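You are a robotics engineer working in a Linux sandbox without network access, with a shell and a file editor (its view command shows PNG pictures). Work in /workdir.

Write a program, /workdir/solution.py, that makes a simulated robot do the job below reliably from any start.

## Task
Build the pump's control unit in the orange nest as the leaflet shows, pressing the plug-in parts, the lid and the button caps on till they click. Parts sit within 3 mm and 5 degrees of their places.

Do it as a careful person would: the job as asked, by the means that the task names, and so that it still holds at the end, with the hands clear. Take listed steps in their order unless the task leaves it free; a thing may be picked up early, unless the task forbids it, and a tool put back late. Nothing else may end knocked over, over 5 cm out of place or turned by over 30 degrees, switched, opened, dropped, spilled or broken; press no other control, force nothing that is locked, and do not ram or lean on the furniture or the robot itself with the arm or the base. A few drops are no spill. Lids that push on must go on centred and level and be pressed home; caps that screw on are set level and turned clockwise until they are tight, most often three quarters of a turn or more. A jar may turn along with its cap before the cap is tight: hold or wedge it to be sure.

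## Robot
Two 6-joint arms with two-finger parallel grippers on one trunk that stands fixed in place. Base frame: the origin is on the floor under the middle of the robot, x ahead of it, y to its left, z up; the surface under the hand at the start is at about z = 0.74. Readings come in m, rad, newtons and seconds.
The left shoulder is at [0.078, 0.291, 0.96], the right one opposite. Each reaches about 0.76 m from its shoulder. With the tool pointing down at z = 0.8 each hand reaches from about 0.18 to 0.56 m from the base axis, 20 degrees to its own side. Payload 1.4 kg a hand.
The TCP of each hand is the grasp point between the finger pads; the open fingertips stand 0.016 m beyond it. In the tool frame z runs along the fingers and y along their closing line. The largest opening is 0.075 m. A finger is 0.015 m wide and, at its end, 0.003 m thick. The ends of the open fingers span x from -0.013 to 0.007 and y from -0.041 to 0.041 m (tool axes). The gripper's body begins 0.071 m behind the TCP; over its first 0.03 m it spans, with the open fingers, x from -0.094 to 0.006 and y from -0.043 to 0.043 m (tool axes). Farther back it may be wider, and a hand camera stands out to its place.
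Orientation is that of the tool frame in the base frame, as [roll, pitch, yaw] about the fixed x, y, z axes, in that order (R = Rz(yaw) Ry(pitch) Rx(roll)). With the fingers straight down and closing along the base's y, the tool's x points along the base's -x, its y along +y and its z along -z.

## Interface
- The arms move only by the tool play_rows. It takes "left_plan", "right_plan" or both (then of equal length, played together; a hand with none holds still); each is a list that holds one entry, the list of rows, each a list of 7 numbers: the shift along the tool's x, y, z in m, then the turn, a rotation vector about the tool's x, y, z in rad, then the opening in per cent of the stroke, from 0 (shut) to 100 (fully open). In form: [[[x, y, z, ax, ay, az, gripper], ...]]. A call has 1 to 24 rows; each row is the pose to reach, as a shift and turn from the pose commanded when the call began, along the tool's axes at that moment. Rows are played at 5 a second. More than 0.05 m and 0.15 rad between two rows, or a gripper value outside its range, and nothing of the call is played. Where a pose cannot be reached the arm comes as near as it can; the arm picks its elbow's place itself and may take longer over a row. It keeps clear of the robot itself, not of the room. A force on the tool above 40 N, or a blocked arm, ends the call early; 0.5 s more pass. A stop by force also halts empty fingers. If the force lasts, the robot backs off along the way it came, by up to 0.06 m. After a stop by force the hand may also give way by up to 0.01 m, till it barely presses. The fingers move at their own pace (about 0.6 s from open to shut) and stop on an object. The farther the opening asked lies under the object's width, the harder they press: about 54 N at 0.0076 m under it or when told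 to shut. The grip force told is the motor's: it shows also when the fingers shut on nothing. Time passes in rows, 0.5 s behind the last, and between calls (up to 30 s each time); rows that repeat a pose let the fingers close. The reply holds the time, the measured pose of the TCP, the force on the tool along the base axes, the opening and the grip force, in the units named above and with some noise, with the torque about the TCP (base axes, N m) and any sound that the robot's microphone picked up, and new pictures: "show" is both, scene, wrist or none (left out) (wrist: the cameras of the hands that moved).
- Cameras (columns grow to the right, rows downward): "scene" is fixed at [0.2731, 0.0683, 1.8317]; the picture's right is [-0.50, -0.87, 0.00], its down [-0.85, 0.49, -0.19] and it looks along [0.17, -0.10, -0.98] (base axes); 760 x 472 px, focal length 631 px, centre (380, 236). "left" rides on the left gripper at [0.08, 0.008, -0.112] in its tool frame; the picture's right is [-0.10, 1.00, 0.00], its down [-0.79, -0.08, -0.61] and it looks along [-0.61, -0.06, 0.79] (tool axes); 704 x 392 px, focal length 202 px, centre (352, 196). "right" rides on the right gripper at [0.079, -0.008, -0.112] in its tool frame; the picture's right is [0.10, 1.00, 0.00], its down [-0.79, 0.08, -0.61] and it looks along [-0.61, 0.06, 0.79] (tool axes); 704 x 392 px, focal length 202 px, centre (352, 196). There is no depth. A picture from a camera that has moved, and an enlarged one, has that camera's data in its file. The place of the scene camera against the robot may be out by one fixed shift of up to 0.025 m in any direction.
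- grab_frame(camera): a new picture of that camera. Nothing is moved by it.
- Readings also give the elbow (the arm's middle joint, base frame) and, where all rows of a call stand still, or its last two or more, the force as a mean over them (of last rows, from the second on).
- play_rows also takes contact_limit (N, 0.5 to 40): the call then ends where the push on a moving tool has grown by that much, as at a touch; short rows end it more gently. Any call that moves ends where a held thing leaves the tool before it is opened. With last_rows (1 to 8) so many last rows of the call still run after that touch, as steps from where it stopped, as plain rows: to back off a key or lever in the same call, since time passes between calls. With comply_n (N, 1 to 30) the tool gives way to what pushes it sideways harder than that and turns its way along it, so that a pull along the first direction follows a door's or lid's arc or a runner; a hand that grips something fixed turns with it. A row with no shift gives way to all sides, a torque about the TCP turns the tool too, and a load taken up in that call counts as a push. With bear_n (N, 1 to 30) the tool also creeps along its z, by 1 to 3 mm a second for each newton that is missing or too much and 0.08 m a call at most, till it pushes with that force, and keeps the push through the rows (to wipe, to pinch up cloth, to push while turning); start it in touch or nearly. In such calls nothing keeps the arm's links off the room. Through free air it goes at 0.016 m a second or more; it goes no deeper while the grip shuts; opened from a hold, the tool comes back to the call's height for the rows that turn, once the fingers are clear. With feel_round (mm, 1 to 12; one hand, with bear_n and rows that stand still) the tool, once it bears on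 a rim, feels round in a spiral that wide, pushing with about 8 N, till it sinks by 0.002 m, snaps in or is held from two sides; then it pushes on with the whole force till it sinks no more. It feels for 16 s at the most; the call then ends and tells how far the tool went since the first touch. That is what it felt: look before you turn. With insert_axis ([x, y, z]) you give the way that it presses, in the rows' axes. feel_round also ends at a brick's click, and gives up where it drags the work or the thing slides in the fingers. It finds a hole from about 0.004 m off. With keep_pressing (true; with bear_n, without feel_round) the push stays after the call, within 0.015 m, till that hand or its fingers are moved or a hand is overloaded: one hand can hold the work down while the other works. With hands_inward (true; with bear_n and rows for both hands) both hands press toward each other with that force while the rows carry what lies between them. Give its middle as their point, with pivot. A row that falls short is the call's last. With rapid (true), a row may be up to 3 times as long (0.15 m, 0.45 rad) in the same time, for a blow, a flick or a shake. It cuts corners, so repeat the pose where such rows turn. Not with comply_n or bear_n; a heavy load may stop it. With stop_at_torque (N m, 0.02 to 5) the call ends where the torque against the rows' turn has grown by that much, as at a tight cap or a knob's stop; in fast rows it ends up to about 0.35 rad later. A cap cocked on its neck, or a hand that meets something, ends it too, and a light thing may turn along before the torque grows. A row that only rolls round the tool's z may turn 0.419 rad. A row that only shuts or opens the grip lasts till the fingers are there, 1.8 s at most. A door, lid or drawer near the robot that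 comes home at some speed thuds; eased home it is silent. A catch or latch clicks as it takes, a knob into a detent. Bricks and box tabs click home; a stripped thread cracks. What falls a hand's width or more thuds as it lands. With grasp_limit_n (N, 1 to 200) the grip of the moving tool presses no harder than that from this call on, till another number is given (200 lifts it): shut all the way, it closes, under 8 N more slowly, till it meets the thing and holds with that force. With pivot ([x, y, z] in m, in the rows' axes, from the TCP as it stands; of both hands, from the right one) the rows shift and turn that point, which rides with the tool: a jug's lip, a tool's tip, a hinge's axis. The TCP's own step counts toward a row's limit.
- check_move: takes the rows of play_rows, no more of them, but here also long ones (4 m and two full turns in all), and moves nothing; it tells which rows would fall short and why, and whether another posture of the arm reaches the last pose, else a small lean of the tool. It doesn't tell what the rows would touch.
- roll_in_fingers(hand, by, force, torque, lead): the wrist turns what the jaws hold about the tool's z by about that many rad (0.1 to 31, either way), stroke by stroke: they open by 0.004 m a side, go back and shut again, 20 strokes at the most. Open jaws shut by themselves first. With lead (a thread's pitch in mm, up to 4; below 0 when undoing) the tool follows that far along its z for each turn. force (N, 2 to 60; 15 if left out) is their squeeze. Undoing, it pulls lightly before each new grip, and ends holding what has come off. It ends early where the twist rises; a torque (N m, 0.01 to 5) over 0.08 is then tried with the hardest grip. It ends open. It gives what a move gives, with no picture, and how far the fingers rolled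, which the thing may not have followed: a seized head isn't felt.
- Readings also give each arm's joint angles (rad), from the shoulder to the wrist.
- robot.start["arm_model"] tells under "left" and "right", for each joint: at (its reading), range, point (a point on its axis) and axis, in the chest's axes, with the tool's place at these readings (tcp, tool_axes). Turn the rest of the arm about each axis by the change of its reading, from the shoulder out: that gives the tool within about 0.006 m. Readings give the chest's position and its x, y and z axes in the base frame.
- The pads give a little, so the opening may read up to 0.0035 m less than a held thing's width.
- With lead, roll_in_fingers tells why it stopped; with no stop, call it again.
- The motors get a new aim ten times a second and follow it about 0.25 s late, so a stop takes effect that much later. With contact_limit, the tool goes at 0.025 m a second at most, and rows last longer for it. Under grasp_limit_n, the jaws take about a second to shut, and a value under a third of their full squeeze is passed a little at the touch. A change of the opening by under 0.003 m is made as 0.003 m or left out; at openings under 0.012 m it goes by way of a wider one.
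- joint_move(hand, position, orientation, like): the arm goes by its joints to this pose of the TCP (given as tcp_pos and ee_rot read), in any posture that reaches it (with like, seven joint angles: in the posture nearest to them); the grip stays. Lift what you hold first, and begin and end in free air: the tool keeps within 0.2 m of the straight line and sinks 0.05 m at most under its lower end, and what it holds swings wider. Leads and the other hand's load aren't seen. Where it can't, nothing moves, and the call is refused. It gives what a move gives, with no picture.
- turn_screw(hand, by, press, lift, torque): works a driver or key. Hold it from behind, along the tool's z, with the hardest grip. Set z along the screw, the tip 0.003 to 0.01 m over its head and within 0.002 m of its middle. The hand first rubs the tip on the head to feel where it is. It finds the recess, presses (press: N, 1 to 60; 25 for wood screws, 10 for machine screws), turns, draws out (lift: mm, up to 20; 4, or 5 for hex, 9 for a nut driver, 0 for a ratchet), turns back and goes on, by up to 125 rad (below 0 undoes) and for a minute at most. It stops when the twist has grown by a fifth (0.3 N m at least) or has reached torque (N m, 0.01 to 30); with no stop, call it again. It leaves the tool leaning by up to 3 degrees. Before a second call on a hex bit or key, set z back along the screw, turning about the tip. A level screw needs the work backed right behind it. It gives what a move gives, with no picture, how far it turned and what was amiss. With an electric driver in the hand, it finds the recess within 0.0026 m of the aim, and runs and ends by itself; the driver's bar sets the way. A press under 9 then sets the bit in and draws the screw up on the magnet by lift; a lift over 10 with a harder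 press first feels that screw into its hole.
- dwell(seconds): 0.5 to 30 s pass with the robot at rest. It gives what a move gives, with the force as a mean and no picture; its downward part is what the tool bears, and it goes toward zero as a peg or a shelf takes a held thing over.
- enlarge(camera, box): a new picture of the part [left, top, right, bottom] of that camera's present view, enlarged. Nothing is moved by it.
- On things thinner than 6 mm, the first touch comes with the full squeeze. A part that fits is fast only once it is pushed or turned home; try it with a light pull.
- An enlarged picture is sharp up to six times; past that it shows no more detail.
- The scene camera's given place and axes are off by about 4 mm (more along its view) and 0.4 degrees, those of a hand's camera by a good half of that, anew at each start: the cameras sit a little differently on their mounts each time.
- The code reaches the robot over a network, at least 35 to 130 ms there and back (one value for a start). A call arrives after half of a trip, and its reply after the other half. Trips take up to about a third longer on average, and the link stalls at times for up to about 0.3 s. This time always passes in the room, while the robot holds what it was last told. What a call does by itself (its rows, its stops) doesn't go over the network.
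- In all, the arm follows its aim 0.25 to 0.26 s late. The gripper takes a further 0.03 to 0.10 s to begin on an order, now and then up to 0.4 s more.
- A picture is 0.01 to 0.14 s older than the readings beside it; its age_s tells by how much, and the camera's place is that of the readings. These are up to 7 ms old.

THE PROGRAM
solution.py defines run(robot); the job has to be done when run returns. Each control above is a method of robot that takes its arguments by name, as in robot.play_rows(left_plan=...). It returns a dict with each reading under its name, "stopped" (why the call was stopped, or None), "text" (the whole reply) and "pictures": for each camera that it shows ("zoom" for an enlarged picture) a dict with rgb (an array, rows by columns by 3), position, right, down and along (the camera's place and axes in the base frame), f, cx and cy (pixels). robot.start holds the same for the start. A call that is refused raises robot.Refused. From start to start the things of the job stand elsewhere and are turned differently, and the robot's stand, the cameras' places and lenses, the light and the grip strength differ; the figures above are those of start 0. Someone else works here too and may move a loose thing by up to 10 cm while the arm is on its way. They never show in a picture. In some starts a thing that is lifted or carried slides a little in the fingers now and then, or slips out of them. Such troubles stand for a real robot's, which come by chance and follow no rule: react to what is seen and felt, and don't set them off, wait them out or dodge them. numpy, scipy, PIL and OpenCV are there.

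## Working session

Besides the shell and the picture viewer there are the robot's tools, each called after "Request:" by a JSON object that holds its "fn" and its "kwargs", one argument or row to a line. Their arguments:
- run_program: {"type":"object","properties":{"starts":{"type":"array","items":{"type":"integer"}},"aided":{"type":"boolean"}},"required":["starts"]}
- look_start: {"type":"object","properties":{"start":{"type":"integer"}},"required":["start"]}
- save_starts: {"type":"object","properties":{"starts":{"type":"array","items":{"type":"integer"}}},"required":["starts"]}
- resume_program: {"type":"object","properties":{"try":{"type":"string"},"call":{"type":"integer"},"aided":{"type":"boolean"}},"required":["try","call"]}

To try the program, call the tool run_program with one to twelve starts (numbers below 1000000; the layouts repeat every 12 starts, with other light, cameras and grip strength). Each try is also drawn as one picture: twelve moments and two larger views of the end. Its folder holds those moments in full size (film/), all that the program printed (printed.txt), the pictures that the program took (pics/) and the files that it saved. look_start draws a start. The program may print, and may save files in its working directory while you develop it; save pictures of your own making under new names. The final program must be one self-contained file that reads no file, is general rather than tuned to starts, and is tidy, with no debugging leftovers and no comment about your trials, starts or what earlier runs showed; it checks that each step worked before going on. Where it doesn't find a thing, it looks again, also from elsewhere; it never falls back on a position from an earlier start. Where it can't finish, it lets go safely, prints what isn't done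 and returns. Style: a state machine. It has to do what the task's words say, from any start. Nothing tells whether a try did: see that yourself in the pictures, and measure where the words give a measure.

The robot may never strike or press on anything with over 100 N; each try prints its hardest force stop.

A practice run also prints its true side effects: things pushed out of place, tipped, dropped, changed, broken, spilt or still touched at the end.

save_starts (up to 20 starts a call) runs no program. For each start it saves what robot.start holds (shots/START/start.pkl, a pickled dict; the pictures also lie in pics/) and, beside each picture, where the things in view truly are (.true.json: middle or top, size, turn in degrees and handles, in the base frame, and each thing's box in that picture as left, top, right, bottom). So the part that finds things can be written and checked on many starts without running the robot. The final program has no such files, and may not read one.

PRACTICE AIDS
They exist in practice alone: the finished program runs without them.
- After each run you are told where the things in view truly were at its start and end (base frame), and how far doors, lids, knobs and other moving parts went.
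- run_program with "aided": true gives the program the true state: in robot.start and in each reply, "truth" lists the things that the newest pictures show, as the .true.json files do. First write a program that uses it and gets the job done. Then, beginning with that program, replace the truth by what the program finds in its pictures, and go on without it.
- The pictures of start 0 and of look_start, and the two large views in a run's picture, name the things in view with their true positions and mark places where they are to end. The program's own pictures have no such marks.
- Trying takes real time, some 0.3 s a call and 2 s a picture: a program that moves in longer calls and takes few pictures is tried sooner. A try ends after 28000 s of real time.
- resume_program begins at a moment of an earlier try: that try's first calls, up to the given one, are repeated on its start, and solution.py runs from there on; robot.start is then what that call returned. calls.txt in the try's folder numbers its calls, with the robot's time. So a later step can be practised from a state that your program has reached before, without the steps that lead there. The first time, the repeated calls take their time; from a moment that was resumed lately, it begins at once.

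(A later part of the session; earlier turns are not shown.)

```bash
cd /workdir; wc -l src/*.py; cat build.sh
```

```text
    81 src/1_geo.py
   161 src/2_solid.py
   142 src/3_parts.py
   308 src/4_vision.py
   374 src/5_arm.py
   249 src/6_plan.py
   688 src/7_job.py
  2003 total
#!/bin/bash
# build.sh [final | STOP_PART [RESUME_STATE]]
cd /workdir
cat src/[1-9]_*.py > core.py
if [ "$1" = final ]; then cp core.py solution.py; else
{ cat core.py; echo; echo "STOP='$1'; RESUME='$2'; STATES='prepare calibrate survey choose look look_for_top lost plan pick carry replan set_down recover align insert fetch put_aside release check push_home finish'.split()"; [ -n "$EXP" ] && cat dev/$EXP.py; cat dev/harness.py; } > solution.py; fi
python3 -m py_compile solution.py
```

```bash
cd /workdir; cat src/7_job.py
```

```text
# ---------------------------------------------------------------- the job

PARKED = np.array([0.55, 0.0, 1.55, 1.35, 0, 0])
NEST_DEPTHS = (0, 0.014, -0.014, 0.028, -0.028, 0.042)
SURE = 0.45
SLANTS = np.array([rot('z', k * 30 * DEG) @ rot('y', 32 * DEG) @ -UP for k in range(12)])
# Where to aim a part, attempt by attempt, in units of its play: along the way that it skids on a rim, and across.
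# Aimed a little short, it skids into its seat.
AIMS = np.array([(-0.55, 0), (-0.8, 0), (-1.4, 0), (-0.6, 0.8), (-0.6, -0.8), (0.3, 0), (-2.2, 0), (-1.4, 1.3), (-1.4, -1.3)])


class GiveUp(Exception):
    """The job can't be finished."""


class Part:
    def __init__(self, name, kind, base, seat):
        self.name, self.kind, self.base, self.seat = name, kind, base, pose(None, np.array(seat) * MM)
        self.pose = None      # where it lies, once recognised
        self.leads = []       # where it may lie, likeliest first
        self.refuted = []     # where it was looked for in vain
        self.place = None     # its pose in the nest's frame, once built in
        self.faith = 0.0      # how sure we are which end of it is the top
        self.clicked = False
        self.vetted = False   # whether it is known to be within reach at its turn
        self.tries = {}

    def count(self, what, limit):
        self.tries[what] = self.tries.get(what, 0) + 1
        if self.tries[what] > limit:
            raise GiveUp(f'too many {what} for the {self.name}')
        return self.tries[what]


class Job:
    """The state machine: each state is a method that returns the next state."""

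    def __init__(self, robot):
        self.robot = robot
        self.arms = [Arm(robot, hand) for hand in SIDE]
        self.parts = {step[0]: Part(*step) for step in LEAFLET}
        self.nest, self.sightings, self.stops = None, [], 0
        self.arm = self.part = self.step = self.in_hand = self.station = self.correction = None

    def run(self, state):
        while state:
            try:
                state = state()
            except Interrupted as reason:
                print('move interrupted:', reason)
                state = self.recover

    # -------- what is where

    def level(self):
        """The height above which the hands travel."""
        return BENCH + (0.088 if self.parts['lid'].place is not None else 0.068)

    def built(self, nest=None):
        nest = self.nest if nest is None else nest
        return [(NEST.solids, nest)] + [(part.kind.solids, nest @ part.place)
                                        for part in self.parts.values() if part.place is not None]

    def loose(self):
        """The other parts that have been recognised on the bench."""
        return [(part.kind.solids, part.pose) for part in self.parts.values()
                if part is not self.part and part.place is None and part.pose is not None]

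    def relief(self, *more):
        guessed = [([Drum('hidden', (0, 0), part.kind.radius / MM + 3, (0, part.kind.hi[2] / MM))],
                    pose(None, part.leads[0])) for part in self.parts.values()
                   if part is not self.part and part.place is None and part.pose is None and part.leads]
        return Relief(self.nest, self.built() + self.loose() + guessed + list(more))

    def seat(self, nest):
        base = self.parts.get(self.part.base)
        return nest @ (base.place if base else np.eye(4)) @ self.part.seat

    def around(self):
        return [self.arm.fingers()] + self.built() + self.loose()

    # -------- moving to look

    def park(self, arm):
        arm.travel(PARKED * (arm.side, 1, 1, 1, 1, 1), self.level() + 0.05)

    def use(self, arm):
        if self.arm not in (None, arm):
            self.park(self.arm)
        self.arm = arm

    def view(self, point, distance, sights=-UP, arms=None, liking=None):
        """Brings a hand's camera to look at a point, as nearly along one of the lines of sight as it easily can."""
        options = []
        for arm, further in itertools.product(arms or self.arms, (0, 0.05, 0.12)):
            q, lines, cost = viewpoints(arm, point, distance + further, self.level(), self.nest)
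            cost += 12 * (1 - lines @ np.atleast_2d(sights).T).min(1) + 15 * further + 0.5 * (self.arm is not arm)
            cost += liking(q) if liking else 0.15 * np.abs(q - arm.q).sum(1)
            if len(q):
                options.append((cost.min(), arm, q[cost.argmin()]))
        if not options:
            return False
        _, arm, q = min(options, key=lambda option: option[0])
        self.use(arm)
        arm.opening = WIDEST
        arm.travel(q, self.level())
        return True

    def valid(self, picture):
        """The pixels in which loose parts may show."""
        mask = 1 - picture.covered(self.around() if self.nest is not None else [self.arm.fingers()])
        mask[int(0.62 * len(mask)):] = 0
        return mask

    # -------- states: getting ready

    def prepare(self):
        for arm in self.arms:
            picture = arm.develop(self.robot.start['pictures'][arm.hand])
            uv = picture.project(bench_grid(0.01)[15:60, 25:125])
            seen = picture.contains(uv) & (uv[..., 1] < 0.43 * picture.size[1])
            arm.gain = (BENCH_COLOUR / np.median(picture.sample(uv)[seen], axis=0)).astype(np.float32)
        for arm in sorted(self.arms, key=lambda arm: -arm.side * arm.q[0]):
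            arm.jump(PARKED * (arm.side, 1, 1, 1, 1, 1))
        return self.calibrate

    def calibrate(self):
        """Finds each arm's joint offsets and camera mount from several views of the nest."""
        for arm in self.arms[::-1]:
            self.find_nest(arm)
            self.find_fingers(arm)
            self.adjust()
            used = [arm.q]
            while sum(sighting[0] is arm for sighting in self.sightings) < 7 and len(used) < 12:
                def novelty(q):
                    return -6 * np.linalg.norm((q[:, None] - used) * (1.5, 1.5, 1.5, 1, 1, 0.5), axis=2).min(1)

                self.view(self.nest[:3, 3], (0.25, 0.31)[len(used) % 2], arms=[arm], liking=novelty)
                used.append(arm.q)
                self.sight_nest(arm)
        return self.survey

    def find_nest(self, arm):
        aims = [(x, y, BENCH) for x in (0.52, 0.4, 0.62) for y in (0.05, -0.15, 0.25)]
        for aim in ([] if self.nest is None else [self.nest[:3, 3]]) + aims:
            if self.view(np.array(aim), 0.36, arms=[arm]):
                picture = arm.frame()
                for _, point in spot(NEST, picture, bench_grid(2 * MM), 1 - picture.covered([arm.fingers()]))[:2]:
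                    self.view(point, 0.33, arms=[arm])
                    picture = arm.zoom(point[None], NEST.radius + 0.04)
                    T, score = max((recognise(NEST, np.r_[point[:2], BENCH + dz], picture, [arm.fingers()], 0.06,
                                              (30, 30, 15, 5, 5, 20)) for dz in NEST_DEPTHS), key=lambda found: found[1])
                    if score > SURE + 0.1:
                        T = T @ NEST.turns[int(T[0, 1] < 0)]
                        self.sightings.append((arm, arm.q + arm.slack, inv(picture.T) @ T))
                        self.nest = T if self.nest is None else self.nest
                        return
        raise GiveUp('the nest was not found')

    def sight_nest(self, arm):
        picture = arm.zoom(apply(self.nest, NEST.corners), 0.015)
        for dz in NEST_DEPTHS:
            for T in search(alone(NEST), [shifted(self.nest, dz * UP)], picture, [arm.fingers()], 0.04):
                T, share = fit(alone(NEST), T, picture, [arm.fingers()], (15, 15, 15, 3, 3, 3), 8 * MM)
                if share > SURE + 0.1:
                    self.sightings.append((arm, arm.q + arm.slack, inv(picture.T) @ T))
                    return self.adjust()

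    def find_fingers(self, arm):
        fingers = [(gripper_solids(arm.width), np.eye(4))]
        picture = arm.zoom(apply(arm.tool(), [(0, y, z) for y in (-0.05, 0.05) for z in (0.016, -0.035)]), 0.005)
        T, share = fit(fingers, arm.tool(), picture, [], (3, 3, 3, 0.1, 0.1, 0.1), 8 * MM)
        if share > SURE:
            arm.mount = arm.seen_mount = inv(T) @ picture.T

    def adjust(self):
        """The arms' errors, the camera mounts and the nest's pose that best explain all sightings of the nest.

        However far the joints are off, each hand reads nearly true just over the bench ahead of its shoulder."""
        spread = np.repeat([2.5 * DEG, 15 * MM, 0.4 * MM, 0.2 * DEG], (6, 3, 3, 3))
        noise = np.tile(np.repeat([0.7 * MM, 0.2 * DEG], 3), len(self.sightings))
        flexed = [flexure(arm.side, q) for arm, q, _ in self.sightings]
        trusted = [pose(DOWN, (0.375, 0.3 * arm.side, 0.79)) for arm in self.arms]

        def take(x):
            for arm, values in zip(self.arms, x[3:].reshape(2, -1) * spread):
                arm.offsets, arm.shift, arm.mount = values[:6], values[6:9], from_twist(values[9:]) @ arm.seen_mount
            self.nest = NEST.placed(NEST.rests[0], (x[0], x[1], BENCH), x[2])

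        def errors(x):
            take(x)
            misfit = np.array([to_twist(inv(self.nest) @ arm.frames(q, flex)[6] @ arm.mount @ seen)
                               for (arm, q, seen), flex in zip(self.sightings, flexed)]).ravel() / noise
            off = [(arm.tool(joints_for(arm.side, T)) - T)[:3, 3] / MM + 0.7 * UP for arm, T in zip(self.arms, trusted)]
            return np.r_[misfit / (1 + (misfit / 3) ** 2) ** 0.25, np.ravel(off) / 1.2, x[3:]]

        first = np.r_[self.nest[:2, 3], math.atan2(self.nest[1, 0], self.nest[0, 0]), np.zeros(30)]
        take(least_squares(errors, first, x_scale=np.r_[0.01, 0.01, 0.03, np.ones(30)], max_nfev=12).x)

    # -------- states: finding parts

    def survey(self):
        """Looks over the whole bench; each round does so from other places."""
        rounds = self.part.count('surveys', 4) if self.part else 0
        aside = (0, 0.12, -0.12)[rounds % 3]
        pictures = []
        aims = ((-0.29, 0.1), (-0.29, -0.17), (0, -0.2), (0.3, -0.17), (0.3, 0.1), (0, 0.12))
        for x, y in aims:
            if self.view(apply(self.nest, (x + aside, y, -0.008)), 0.38 - 0.02 * rounds,
                         liking=lambda q: 2 * np.abs(q[:, 0] + q[:, 5])):
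                pictures.append((self.arm.frame(), self.arm.fingers()))
        if self.part:
            self.part.refuted = []
        self.take_stock(pictures, [part for part in self.parts.values() if part.place is None and part.pose is None])
        return self.choose

    def take_stock(self, pictures, parts):
        """Updates these parts from wide pictures: the large ones are recognised, the small ones get leads."""
        grid = bench_grid(2 * MM)
        for part in sorted(parts, key=lambda part: -part.kind.radius):
            found = []
            known = self.built() + [(other.kind.solids, other.pose) for other in self.parts.values()
                                    if other.place is None and other.pose is not None]
            for picture, fingers in pictures:
                valid = 1 - picture.covered([fingers] + known)
                valid[int(0.62 * len(valid)):] = 0
                found += [(strength, np.r_[point[:2], BENCH], picture, fingers)
                          for strength, point in spot(part.kind, picture, grid, valid)
                          if furniture(self.nest, point) == 0 and picture.grain(point) < 3 * MM]
            found.sort(key=lambda lead: -lead[0])
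            part.leads = []
            for _, point, _, _ in found:
                if all(np.linalg.norm(point - other) > 0.02 for other in part.leads + part.refuted):
                    part.leads.append(point)
            del part.leads[4:]
            for _, point, picture, fingers in found[:3] if part.kind.large else []:
                T, score = recognise(part.kind, point, picture, [fingers] + known, 0.04)
                if score > SURE:
                    part.pose = rested(part.kind, T)
                    break
        first, second = (part for part in self.parts.values() if part.kind is WHITE_CAP)
        if first in parts and second in parts:
            second.leads = second.leads[1:] + second.leads[:1]

    def choose(self):
        """First all parts are found, then those are fetched that the work will put out of reach, then the next is built in."""
        left = [part for part in self.parts.values() if part.place is None]
        if not left:
            return self.finish
        for self.part in left:
            if self.part.pose is None and (self.part is left[0] or self.part.leads and self.part.tries.get('looks', 0) < 4):
                return self.look
        for turn, self.part in enumerate(left):
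            if self.part.pose is not None and not self.part.vetted:
                self.part.vetted = True
                if turn and not self.within_reach(left[:turn], left[turn + 1:]):
                    return self.fetch
        self.part = left[0]
        return self.plan

    def within_reach(self, earlier, later):
        """Whether the part can be gripped once the earlier ones are built in."""
        def final(part):
            return final(self.parts[part.base]) @ part.seat if part.base in self.parts else self.nest @ part.seat

        bodies = [(part.kind.solids, final(part)) for part in earlier]
        bodies += [(part.kind.solids, part.pose) for part in later if part.pose is not None]
        return grip_costs(self.part.kind, self.part.pose[None], self.arms, Relief(self.nest, self.built() + bodies))[0].min() < 8

    def look(self):
        """Follows the part's best lead with a close look, at a slant against the glare; if in doubt from other sides."""
        part, kind = self.part, self.part.kind
        if not part.leads:
            return self.survey
        part.count('looks', 30)
        point, sights = part.leads.pop(0), SLANTS
        for _ in range(3):
            if not self.view(point, 0.3 if kind.large else 0.23, sights):
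                break
            picture = self.arm.zoom(point[None], kind.radius + 0.025)
            T, score = recognise(kind, point, picture, self.around(), 0.025)
            if score > SURE:
                part.pose, part.refuted, part.vetted, part.faith = rested(kind, T), [], False, 0.0
                return self.choose if self.top_known(picture) else self.look_for_top
            if score < 0.25:
                break
            sights = sights[np.argsort(sights @ (point - picture.eye))[:-4]]
        part.refuted.append(point)
        elsewhere = part.leads
        self.take_stock([(self.arm.frame(), self.arm.fingers())], [part])
        part.leads = elsewhere[:1] + part.leads[:1] + elsewhere[1:]
        return self.choose

    def top_known(self, picture):
        """Turns the part's pose end for end if its marks say so; tells whether its top is known."""
        part, kind = self.part, self.part.kind
        if not len(kind.marks):
            return True
< truncated lines 301-410 >
...hers, doubt=(2.5, 0.7, 2.5, 1, 3, 1)):
        """Measures how the part sits in the fingers, in which it may have slid or swung."""
        kind, arm = self.part.kind, self.arm
        if not self.holding():
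            raise Interrupted('the fingers are empty')
        others = [arm.fingers()] + others
        axes = arm.tool()[:3, :3]
        T, share = fit_part(kind, self.held(), picture, others, doubt, 3 * MM, axes)
        if share < SURE + 0.15:
            swung = [turned(self.held(), axes[:, 1] * angle * DEG, apply(arm.tool(), PAD)) for angle in range(-30, 31, 6)]
            sight = unit(apply(T, kind.middle) - picture.eye)
            guesses = search(alone(kind), swung, picture, others, 0.012)[:3]
            guesses += [shifted(T, deeper * MM * sight) for deeper in (-7, 7, -14, 14) if share < SURE]
            fits = [fit_part(kind, guess, picture, others, (6, 1, 6, 2, 10, 2), 3 * MM, axes) for guess in guesses]
            T, share = max([(T, share)] + [found for found in fits if found[1] > max(1.25 * share, share + 0.1, 0.35)],
                           key=lambda found: found[1])
        if share > (0.25 if np.linalg.norm((T - self.held())[:3] @ np.r_[kind.middle, 1]) < 3 * MM else 0.38):
            self.in_hand = inv(arm.tool()) @ T
            arm.load = apply(self.in_hand, kind.corners)

    def carry(self):
        """Takes the part to above where it is to go, and checks how it sits in the fingers."""
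        part, step, arm = self.part, self.step, self.arm
        part.count('carries', 30)
        if step.target is None:
            return self.put_aside
        arm.travel(arm.joints(step.target @ inv(self.in_hand)), self.level())
        self.see_held(arm.zoom(apply(self.held(), part.kind.corners), 0.012), self.built() + self.loose())
        tool, wider = step.target @ inv(self.in_hand), WIDER_TO_RELEASE if step.final else WIDER_TO_PICK
        if np.isinf(effort(arm, tool[None], np.array([step.width]), wider, self.relief(), True)[0]):
            return self.replan
        step.grip, self.station, self.correction = inv(self.in_hand), self.nest, np.zeros(3)
        return self.align if step.final else self.set_down

    def replan(self):
        """The part doesn't sit in the fingers as planned: finds a way on from the grip as it is."""
        part, step, relief = self.part, self.step, self.relief()
        step.grip = inv(self.in_hand)
        if part.count('changes of plan', 12) % 3:
            self.step = plan_step(part.kind, step.source, self.seat(self.nest), self.arms, relief, step)
            if self.step:
                return self.carry
        self.step = step
        return self.put_aside

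    def put_aside(self):
        """Sets the held part down on a free spot, the way up that it had when it was picked."""
        step, arm, kind = self.step, self.arm, self.part.kind
        spot = self.relief().free_spots(kind.radius, [(0.46, 0.4 * arm.side)])[0]
        q = arm.joints(step.source @ inv(self.in_hand))
        tool = turned(arm.tool(q), UP * (arm.joints(pose(DOWN, spot + 0.03 * UP))[0] - q[0]), shoulder(arm.side))
        tool = shifted(tool, (spot - apply(tool @ self.in_hand, kind.middle)) * (1, 1, 0))
        tool = shifted(tool, UP * (BENCH - apply(tool, np.r_[arm.load, hull(step.width)])[:, 2].min()))
        step.target = tool @ self.in_hand
        arm.travel(arm.joints(tool), self.level())
        self.set_down()
        self.part.leads, self.part.pose = [np.r_[apply(self.part.pose, kind.middle)[:2], BENCH]], None
        return self.look

    def set_down(self):
        part, step, arm = self.part, self.step, self.arm
        goal = step.target @ inv(self.in_hand)
        foot = apply(inv(goal), np.r_[apply(step.target, part.kind.middle)[:2], BENCH])
        hover = arm.swung(goal, foot, 5 * MM)
        arm.go_straight(arm.joints(hover), 0.4)
        arm.settle(hover, foot, (6, 6, 2.5, 0.9, 0.9, 3))
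        arm.lower(foot, 10 * MM)
        self.let_go(foot, WIDER_TO_PICK)
        part.pose = rested(part.kind, part.pose)
        return self.choose

    def let_go(self, foot, wider):
        arm = self.arm
        arm.press(foot, 0.5, 0.3)
        self.part.pose = self.held()
        arm.load, self.in_hand = np.zeros((0, 3)), None
        arm.grip(self.step.width + wider)
        arm.go_straight(arm.raised(arm.q, 0.025), 0.25)
        arm.lift(self.level())

    def recover(self):
        """After a stop, or with nothing in the fingers: backs off and takes up the work from where things are."""
        self.stops += 1
        if self.stops > 25:
            raise GiveUp('too many moves were stopped')
        arm, part = self.arm, self.part
        if self.in_hand is not None:
            arm.grip(0)
            if self.holding():
                arm.lift(self.level())
                return self.carry
            part.pose, part.clicked, self.in_hand, arm.load = self.held(), False, None, np.zeros((0, 3))
        if arm:
            arm.grip(arm.width + WIDER_TO_RELEASE)
            arm.lift(self.level())
        if part is None:
            return self.calibrate
        return self.look if part.pose is None else self.check if self.on_seat() else self.lost

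    # -------- states: building in

    def on_seat(self):
        return np.linalg.norm((self.part.pose - self.seat(self.nest))[:3, 3]) < 0.015

    def see_station(self, picture, held):
        """Measures the nest and the part's base, as they show from the present posture; False if they don't."""
        base = self.parts.get(self.part.base)
        carriers = [part for part in dict.fromkeys((self.parts['case'], base)) if part and part.place is not None]
        group = alone(NEST) + [(part.kind.solids, part.place) for part in carriers]
        others = [self.arm.fingers(), *held] + [(part.kind.solids, self.station @ part.place) for part in self.parts.values()
                                                if part.place is not None and part not in carriers]
        T, share = fit(group, self.station, picture, others, (3, 3, 2, 0.4, 0.4, 0.7), 3 * MM)
        for dz in (0, -5 * MM, 5 * MM):
            for guess in search(group, [shifted(self.nest, dz * UP)], picture, others, 0.012) if share < 0.55 else ():
                other = fit(group, guess, picture, others, (5, 5, 3, 0.7, 0.7, 1), 3 * MM)
                T, share = other if other[1] > share + 0.03 else (T, share)
        if share < 0.3:
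            return False
        self.station = T
        if base:
            others += [(solids, T @ place) for solids, place in group[:-1]]
            seen, share = fit(alone(base.kind), T @ base.place, picture, others, (0.7, 0.7, 0.1, 0.05, 0.05, 0.5), 1.5 * MM)
            if share > 0.35:
                base.place = base.place @ from_twist(to_twist(inv(T @ base.place) @ seen) * (1, 1, 0, 0, 0, 1))
        return True

    def measure_fit(self):
        """Measures the held part and its seat in one picture; returns the pose that the part is to end in."""
        kind, arm = self.part.kind, self.arm
        points = np.r_[apply(self.held(), kind.corners), apply(self.seat(self.station), kind.corners)]
        picture = arm.zoom(points, 0.025)
        if not self.see_station(picture, [(kind.solids, self.held())]):
            self.see_station(arm.zoom(apply(self.nest, NEST.corners), 0.01), [(kind.solids, self.held())])
        self.see_held(picture, self.built(self.station), (1, 0.5, 1, 0.5, 1.5, 0.5))
        return kind.nearest_alike(self.seat(self.station), self.step.target)

    def align(self):
        """Brings the part to where a turn of the shoulder will lower it into its seat."""
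        part, kind, arm = self.part, self.part.kind, self.arm
        along, aside = AIMS[(part.count('attempts', 2 * len(AIMS)) - 1) % len(AIMS)] * kind.play * MM
        near = 0.52 * kind.play
        tolerance = (near, near, 3, 1.3, 1.3, 10 if kind.round else near / (max(kind.radius / MM, 20) * DEG))
        for shot in range(7):
            self.step.target = self.measure_fit()
            slid = to_twist(self.in_hand @ self.step.grip)
            if np.linalg.norm(slid[3:]) > 6 * DEG or np.linalg.norm(slid[:3]) > 5 * MM:
                return self.carry
            foot = self.in_hand[:3, 3]
            skid = arm.skid(foot)
            mouth = shifted(self.step.target, self.correction + along * skid + aside * np.cross(UP, skid) + (kind.entry - MM) * UP)
            height = (self.held() - mouth)[2, 3]
            off = to_twist(inv(mouth) @ arm.swung(arm.tool(), foot, -height) @ self.in_hand)
            print(f'   off {np.round(off[:3] / MM, 2)} {np.round(off[3:] / DEG, 2)} gap {height / MM - 1:.1f}')
            miss = max(np.hypot(*off[:2]), abs(off[5]) * kind.radius * (not kind.round)) / (kind.play * MM)
            if shot and miss < 0.45 + 0.12 * shot and np.hypot(*off[3:5]) < (2 + 0.2 * shot) * DEG:
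                return self.insert
            goal = mouth @ inv(self.in_hand)
            hover = arm.swung(goal, foot, 6 * MM)
            if shot == 0 or miss > 3.5 or height > 0.014:
                arm.come_down(shifted(hover, self.station[:3, 0] * kind.detour), foot)
            path = unit(apply(hover, foot) - apply(goal, foot))
            across = unit(np.cross(path, (1, 0, 0)))
            arm.settle(hover, foot, tolerance, np.c_[across, np.cross(path, across), path], 10)
        return self.align

    def insert(self):
        """Lowers the part and bears on it; unless it clicks, looks whether it has gone in or stands on the rim."""
        part, kind, arm = self.part, self.part.kind, self.arm
        arm.heard, foot = '', self.in_hand[:3, 3]
        arm.lower(foot, (self.held() - self.step.target)[2, 3] - kind.entry + 12 * MM)
        self.report('lowered', self.step.target)
        for forces in ((7, 13, 19), (23, 28)) if kind.clicks else ((5,), (10,)):
            self.bear_down(foot, forces)
            self.report('borne', self.step.target)
            if 'snap' in arm.heard:
                return self.release
            arm.press(foot, 2, 0.3)
            off = to_twist(inv(self.measure_fit()) @ self.held())
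            print(f'   seen {np.round(off[:3] / MM, 2)} {np.round(off[3:] / DEG, 2)}')
            if np.hypot(*off[:2]) > (kind.play + 1.3) * MM or off[2] > kind.entry - 2 * MM:
                break
            if off[2] < 2.5 * MM and (not kind.clicks or max(forces) > 25):
                return self.release
        sight = apply(self.held(), kind.middle) - (arm.tool() @ arm.mount)[:3, 3]
        misjudged = off[2] - kind.entry
        if abs(misjudged) < 5 * MM:
            self.correction = (misjudged - np.clip(misjudged, -1.5 * MM, 1.5 * MM)) * sight / min(sight[2], -0.1)
        arm.go_straight(arm.raised(arm.q, 0.012), 0.2)
        return self.align

    def report(self, what, target):
        off = to_twist(inv(target) @ self.held())
        print('  ', what, np.round(off[:3] / MM, 2), np.round(off[3:] / DEG, 2), 'snap' in self.arm.heard)

    def bear_down(self, point, forces):
        """Presses harder and harder till the part clicks."""
        for force in forces:
            if 'snap' not in self.arm.heard:
                with contextlib.suppress(Interrupted):
                    self.arm.press(point, force)
                print('   pressed', force, 'snap' in self.arm.heard)

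    def release(self):
        self.let_go(self.in_hand[:3, 3], WIDER_TO_RELEASE)
        self.part.clicked = 'snap' in self.arm.heard
        return self.check

    def check(self):
        """Looks whether the part is home; if not it is pushed again, or taken up again."""
        part, kind, arm = self.part, self.part.kind, self.arm
        part.count('checks', 10)
        arm.grip(WIDEST)
        picture = arm.zoom(apply(part.pose, kind.corners), 0.03)
        self.see_station(picture, [(kind.solids, part.pose)])
        seat = kind.nearest_alike(self.seat(self.station), part.pose)
        others = [arm.fingers()] + self.built(self.station)
        doubt = np.r_[0.3 * kind.play, 0.3 * kind.play, 2, 1, 1, 1]
        T, share = max((fit(alone(kind), shifted(seat, dz * UP), picture, others, doubt, 2 * MM)
                        for dz in np.linspace(0, kind.entry, 4)), key=lambda found: found[1])
        off = to_twist(inv(seat) @ T)
        print(f'{part.name}: check', np.round(off[:3] / MM, 2), np.round(off[3:] / DEG, 2), round(share, 2), part.clicked)
        seen = share > 0.33 and np.hypot(*off[:2]) < 2.5 * MM and np.linalg.norm(off[3:]) < 4 * DEG
        pushed = not kind.clicks or part.clicked or part.tries.get('pushes', 0) >= 2
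        if (seen and off[2] < (3.5 if part.clicked else 2) * MM and pushed) or (part.clicked and not seen):
            part.place = inv(self.station) @ seat @ from_twist(off * (1, 1, 0, 0, 0, 1) * (seen and kind.large))
            return self.choose
        part.pose = T
        if not seen:
            return self.lost
        self.top_known(picture)
        part.pose = self.nest @ inv(self.station) @ part.pose
        return self.push_home if kind.clicks and off[2] < kind.entry and part.pose[2, 2] > 0 else self.plan

    def push_home(self):
        """Presses on the part's top with the shut fingertips."""
        part, kind = self.part, self.part.kind
        part.count('pushes', 4)
        crown = apply(inv(self.seat(self.nest)) @ part.pose, (0, 0, kind.crown))
        push = plan_push(apply(self.seat(self.nest), crown), self.arms, self.relief())
        if push is None:
            raise GiveUp(f'no way to press on the {part.name}')
        arm, tip, tool = push
        self.use(arm)
        arm.opening = 0
        arm.travel(arm.joints(tool), self.level() + 0.01)
        for _ in range(2):
            self.see_station(arm.zoom(apply(part.pose, kind.corners), 0.04), [(kind.solids, part.pose)])
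            hover = arm.swung(shifted(tool, apply(self.seat(self.station), crown) - apply(tool, tip)), tip, 6 * MM)
            arm.go_straight(arm.joints(hover), 0.3)
            arm.settle(hover, tip, (1, 1, 2, 2, 2, 5))
        arm.heard = ''
        arm.lower(tip, 12 * MM)
        self.bear_down(tip, (12, 20, 27, 33))
        arm.press(tip, 0.5, 0.3)
        part.clicked |= 'snap' in arm.heard
        arm.go_straight(arm.raised(arm.q, 0.02), 0.25)
        arm.lift(self.level())
        return self.check

    def finish(self):
        self.park(self.arm)
        print('the control unit is built')

    def give_up(self, reason):
        """Lets go safely and tells what is left."""
        with contextlib.suppress(Interrupted, self.robot.Refused):
            if self.in_hand is not None and self.holding():
                self.put_aside()
            if self.arm:
                self.park(self.arm)
        print(f'not done ({reason}):', ', '.join(name for name, part in self.parts.items() if part.place is None))


def run(robot):
    job = Job(robot)
    try:
        job.run(job.prepare)
    except (GiveUp, robot.Refused) as reason:
        job.give_up(reason)
```

```bash
cd /workdir; sed -n 296,412p src/7_job.py
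```

```text
    def top_known(self, picture):
        """Turns the part's pose end for end if its marks say so; tells whether its top is known."""
        part, kind = self.part, self.part.kind
        if not len(kind.marks):
            return True
        other = part.pose @ turned(np.eye(4), (0, math.pi, 0), kind.middle)
        part.faith += marks_seen(kind, part.pose, picture, self.around()) - marks_seen(kind, other, picture, self.around())
        if part.faith < 0:
            part.pose = other
        part.faith = min(abs(part.faith), 1.5)
        return part.faith > 0.6

    def look_for_top(self):
        part, kind = self.part, self.part.kind
        middle = apply(part.pose, kind.middle)
        end = part.pose[:3, 2] * np.sign(part.pose[:3, 2] @ (middle - shoulder(self.arm.side)))
        for way in (1, -1):
            if self.view(middle, 0.21, unit(0.8 * way * end * (1, 1, 0) - UP)):
                picture = self.find_again()
                if picture is None:
                    return self.lost
                if self.top_known(picture):
                    break
        return self.choose

    def find_again(self):
        """Refines the pose of the part where it was last seen; returns the picture, or None if it isn't there."""
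        part, kind = self.part, self.part.kind
        picture = self.arm.zoom(apply(part.pose, kind.corners), 0.012)
        guesses = [turned(part.pose, UP * angle * DEG, apply(part.pose, kind.middle)) for angle in (0, -6, 6, -14, 14)]
        best = (0, None)
        for T in [part.pose] + search(alone(kind), guesses, picture, self.around(), 0.012)[:2]:
            T, share = fit_part(kind, T, picture, self.around(), (6, 6, 0.8, 0.5, 0.5, 10), 3 * MM)
            score = share * ramp(colour_match(kind, T, picture, self.around()), 0.1, 0.35)
            best = max(best, (score, T), key=lambda found: found[0])
        if best[0] < SURE - 0.03 * min(part.tries.get('plans', 0), 4):
            return None
        part.pose = best[1]
        return picture

    def lost(self):
        """The part isn't where it should be: look for it round about."""
        part = self.part
        point = np.r_[apply(part.pose, part.kind.middle)[:2], BENCH]
        self.arm.load, self.in_hand, part.pose, part.refuted = np.zeros((0, 3)), None, None, []
        part.leads = [point]
        if self.view(point, 0.36):
            self.take_stock([(self.arm.frame(), self.arm.fingers())], [part])
            part.leads.sort(key=lambda lead: np.linalg.norm(lead - point) > 0.13)
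        return self.choose

    # -------- states: fetching

    def plan(self):
        part = self.part
        part.count('plans', 16)
        self.step = plan_step(part.kind, rested(part.kind, part.pose), self.seat(self.nest), self.arms, self.relief())
        if self.step is None:
            return self.fetch
        part.pose = self.step.source
        return self.pick

    def fetch(self):
        """Plans to bring the part nearer in any grip, or first a neighbour that is in the way."""
        part = self.part
        part.count('fetches', 6)
        lying = [other for other in self.parts.values() if other.place is None and other.pose is not None]
        for self.part in sorted(lying, key=lambda other: np.linalg.norm((other.pose - part.pose)[:3, 3])):
            self.step = plan_pinch(part.kind, part.pose, self.arms, self.relief((part.kind.solids, part.pose)))
            if self.step:
                part.vetted = self.part is part
                return self.pick if self.part is part else self.fetch
        return self.choose

    def pick(self):
        part, step, arm = self.part, self.step, self.step.arm
        self.use(arm)
        arm.opening = WIDEST
        arm.travel(arm.joints(step.source @ step.grip), self.level())
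        picture = self.find_again()
        if picture is None:
            return self.lost
        self.top_known(picture)
        part.pose = part.kind.nearest_alike(part.pose, step.source)
        change, goal = to_twist(inv(step.source) @ part.pose), part.pose @ step.grip
        moved = max(np.linalg.norm(change[:3]) / (6 * MM), np.linalg.norm(change[3:]) / (8 * DEG))
        if moved > 2.5 or moved > 1 and np.isinf(effort(arm, goal[None], np.array([step.width]), WIDER_TO_PICK, self.relief(), True)[0]):
            part.vetted = False
            return self.choose
        arm.opening = min(step.width + WIDER_TO_PICK, WIDEST)
        arm.go_straight(arm.joints(shifted(goal, 0.02 * UP)), 0.6)
        closing = unit(goal[:3, 1] * (1, 1, 0))
        axes = np.c_[np.cross(closing, UP), closing, UP]
        arm.settle(shifted(goal, 0.02 * UP), PAD, (3, 2.5, 5, 2, 2, 2.5), axes, 3)
        arm.go_straight(arm.joints(goal), 0.2)
        arm.settle(goal, PAD, (1.8, 2.5, 1.3, 2, 2, 2.5), axes, 6)
        before = arm.tool()
        arm.grip(0)
        if not self.holding() or step.target is not None and not -4.5 * MM < arm.width - step.width < 2 * MM:
            arm.grip(step.width + WIDER_TO_PICK)
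            arm.lift(self.level())
            return self.lost
        off = to_twist(inv(before) @ part.pose @ step.grip)
        self.in_hand = from_twist(off * (1, 0, 1, 0, 1, 0)) @ inv(step.grip)
        arm.load = apply(self.in_hand, part.kind.corners)
        arm.go_straight(arm.raised(arm.q, 0.02), 0.25)
        return self.carry

    def holding(self):
        return self.arm.width > np.clip(self.step.width - 4.5 * MM, MM, 8 * MM)

    def held(self):
        return self.arm.tool() @ self.in_hand

    def see_held(self, picture, others, doubt=(2.5, 0.7, 2.5, 1, 3, 1)):
        """Measures how the part sits in the fingers, in which it may have slid or swung."""
        kind, arm = self.part.kind, self.arm
```

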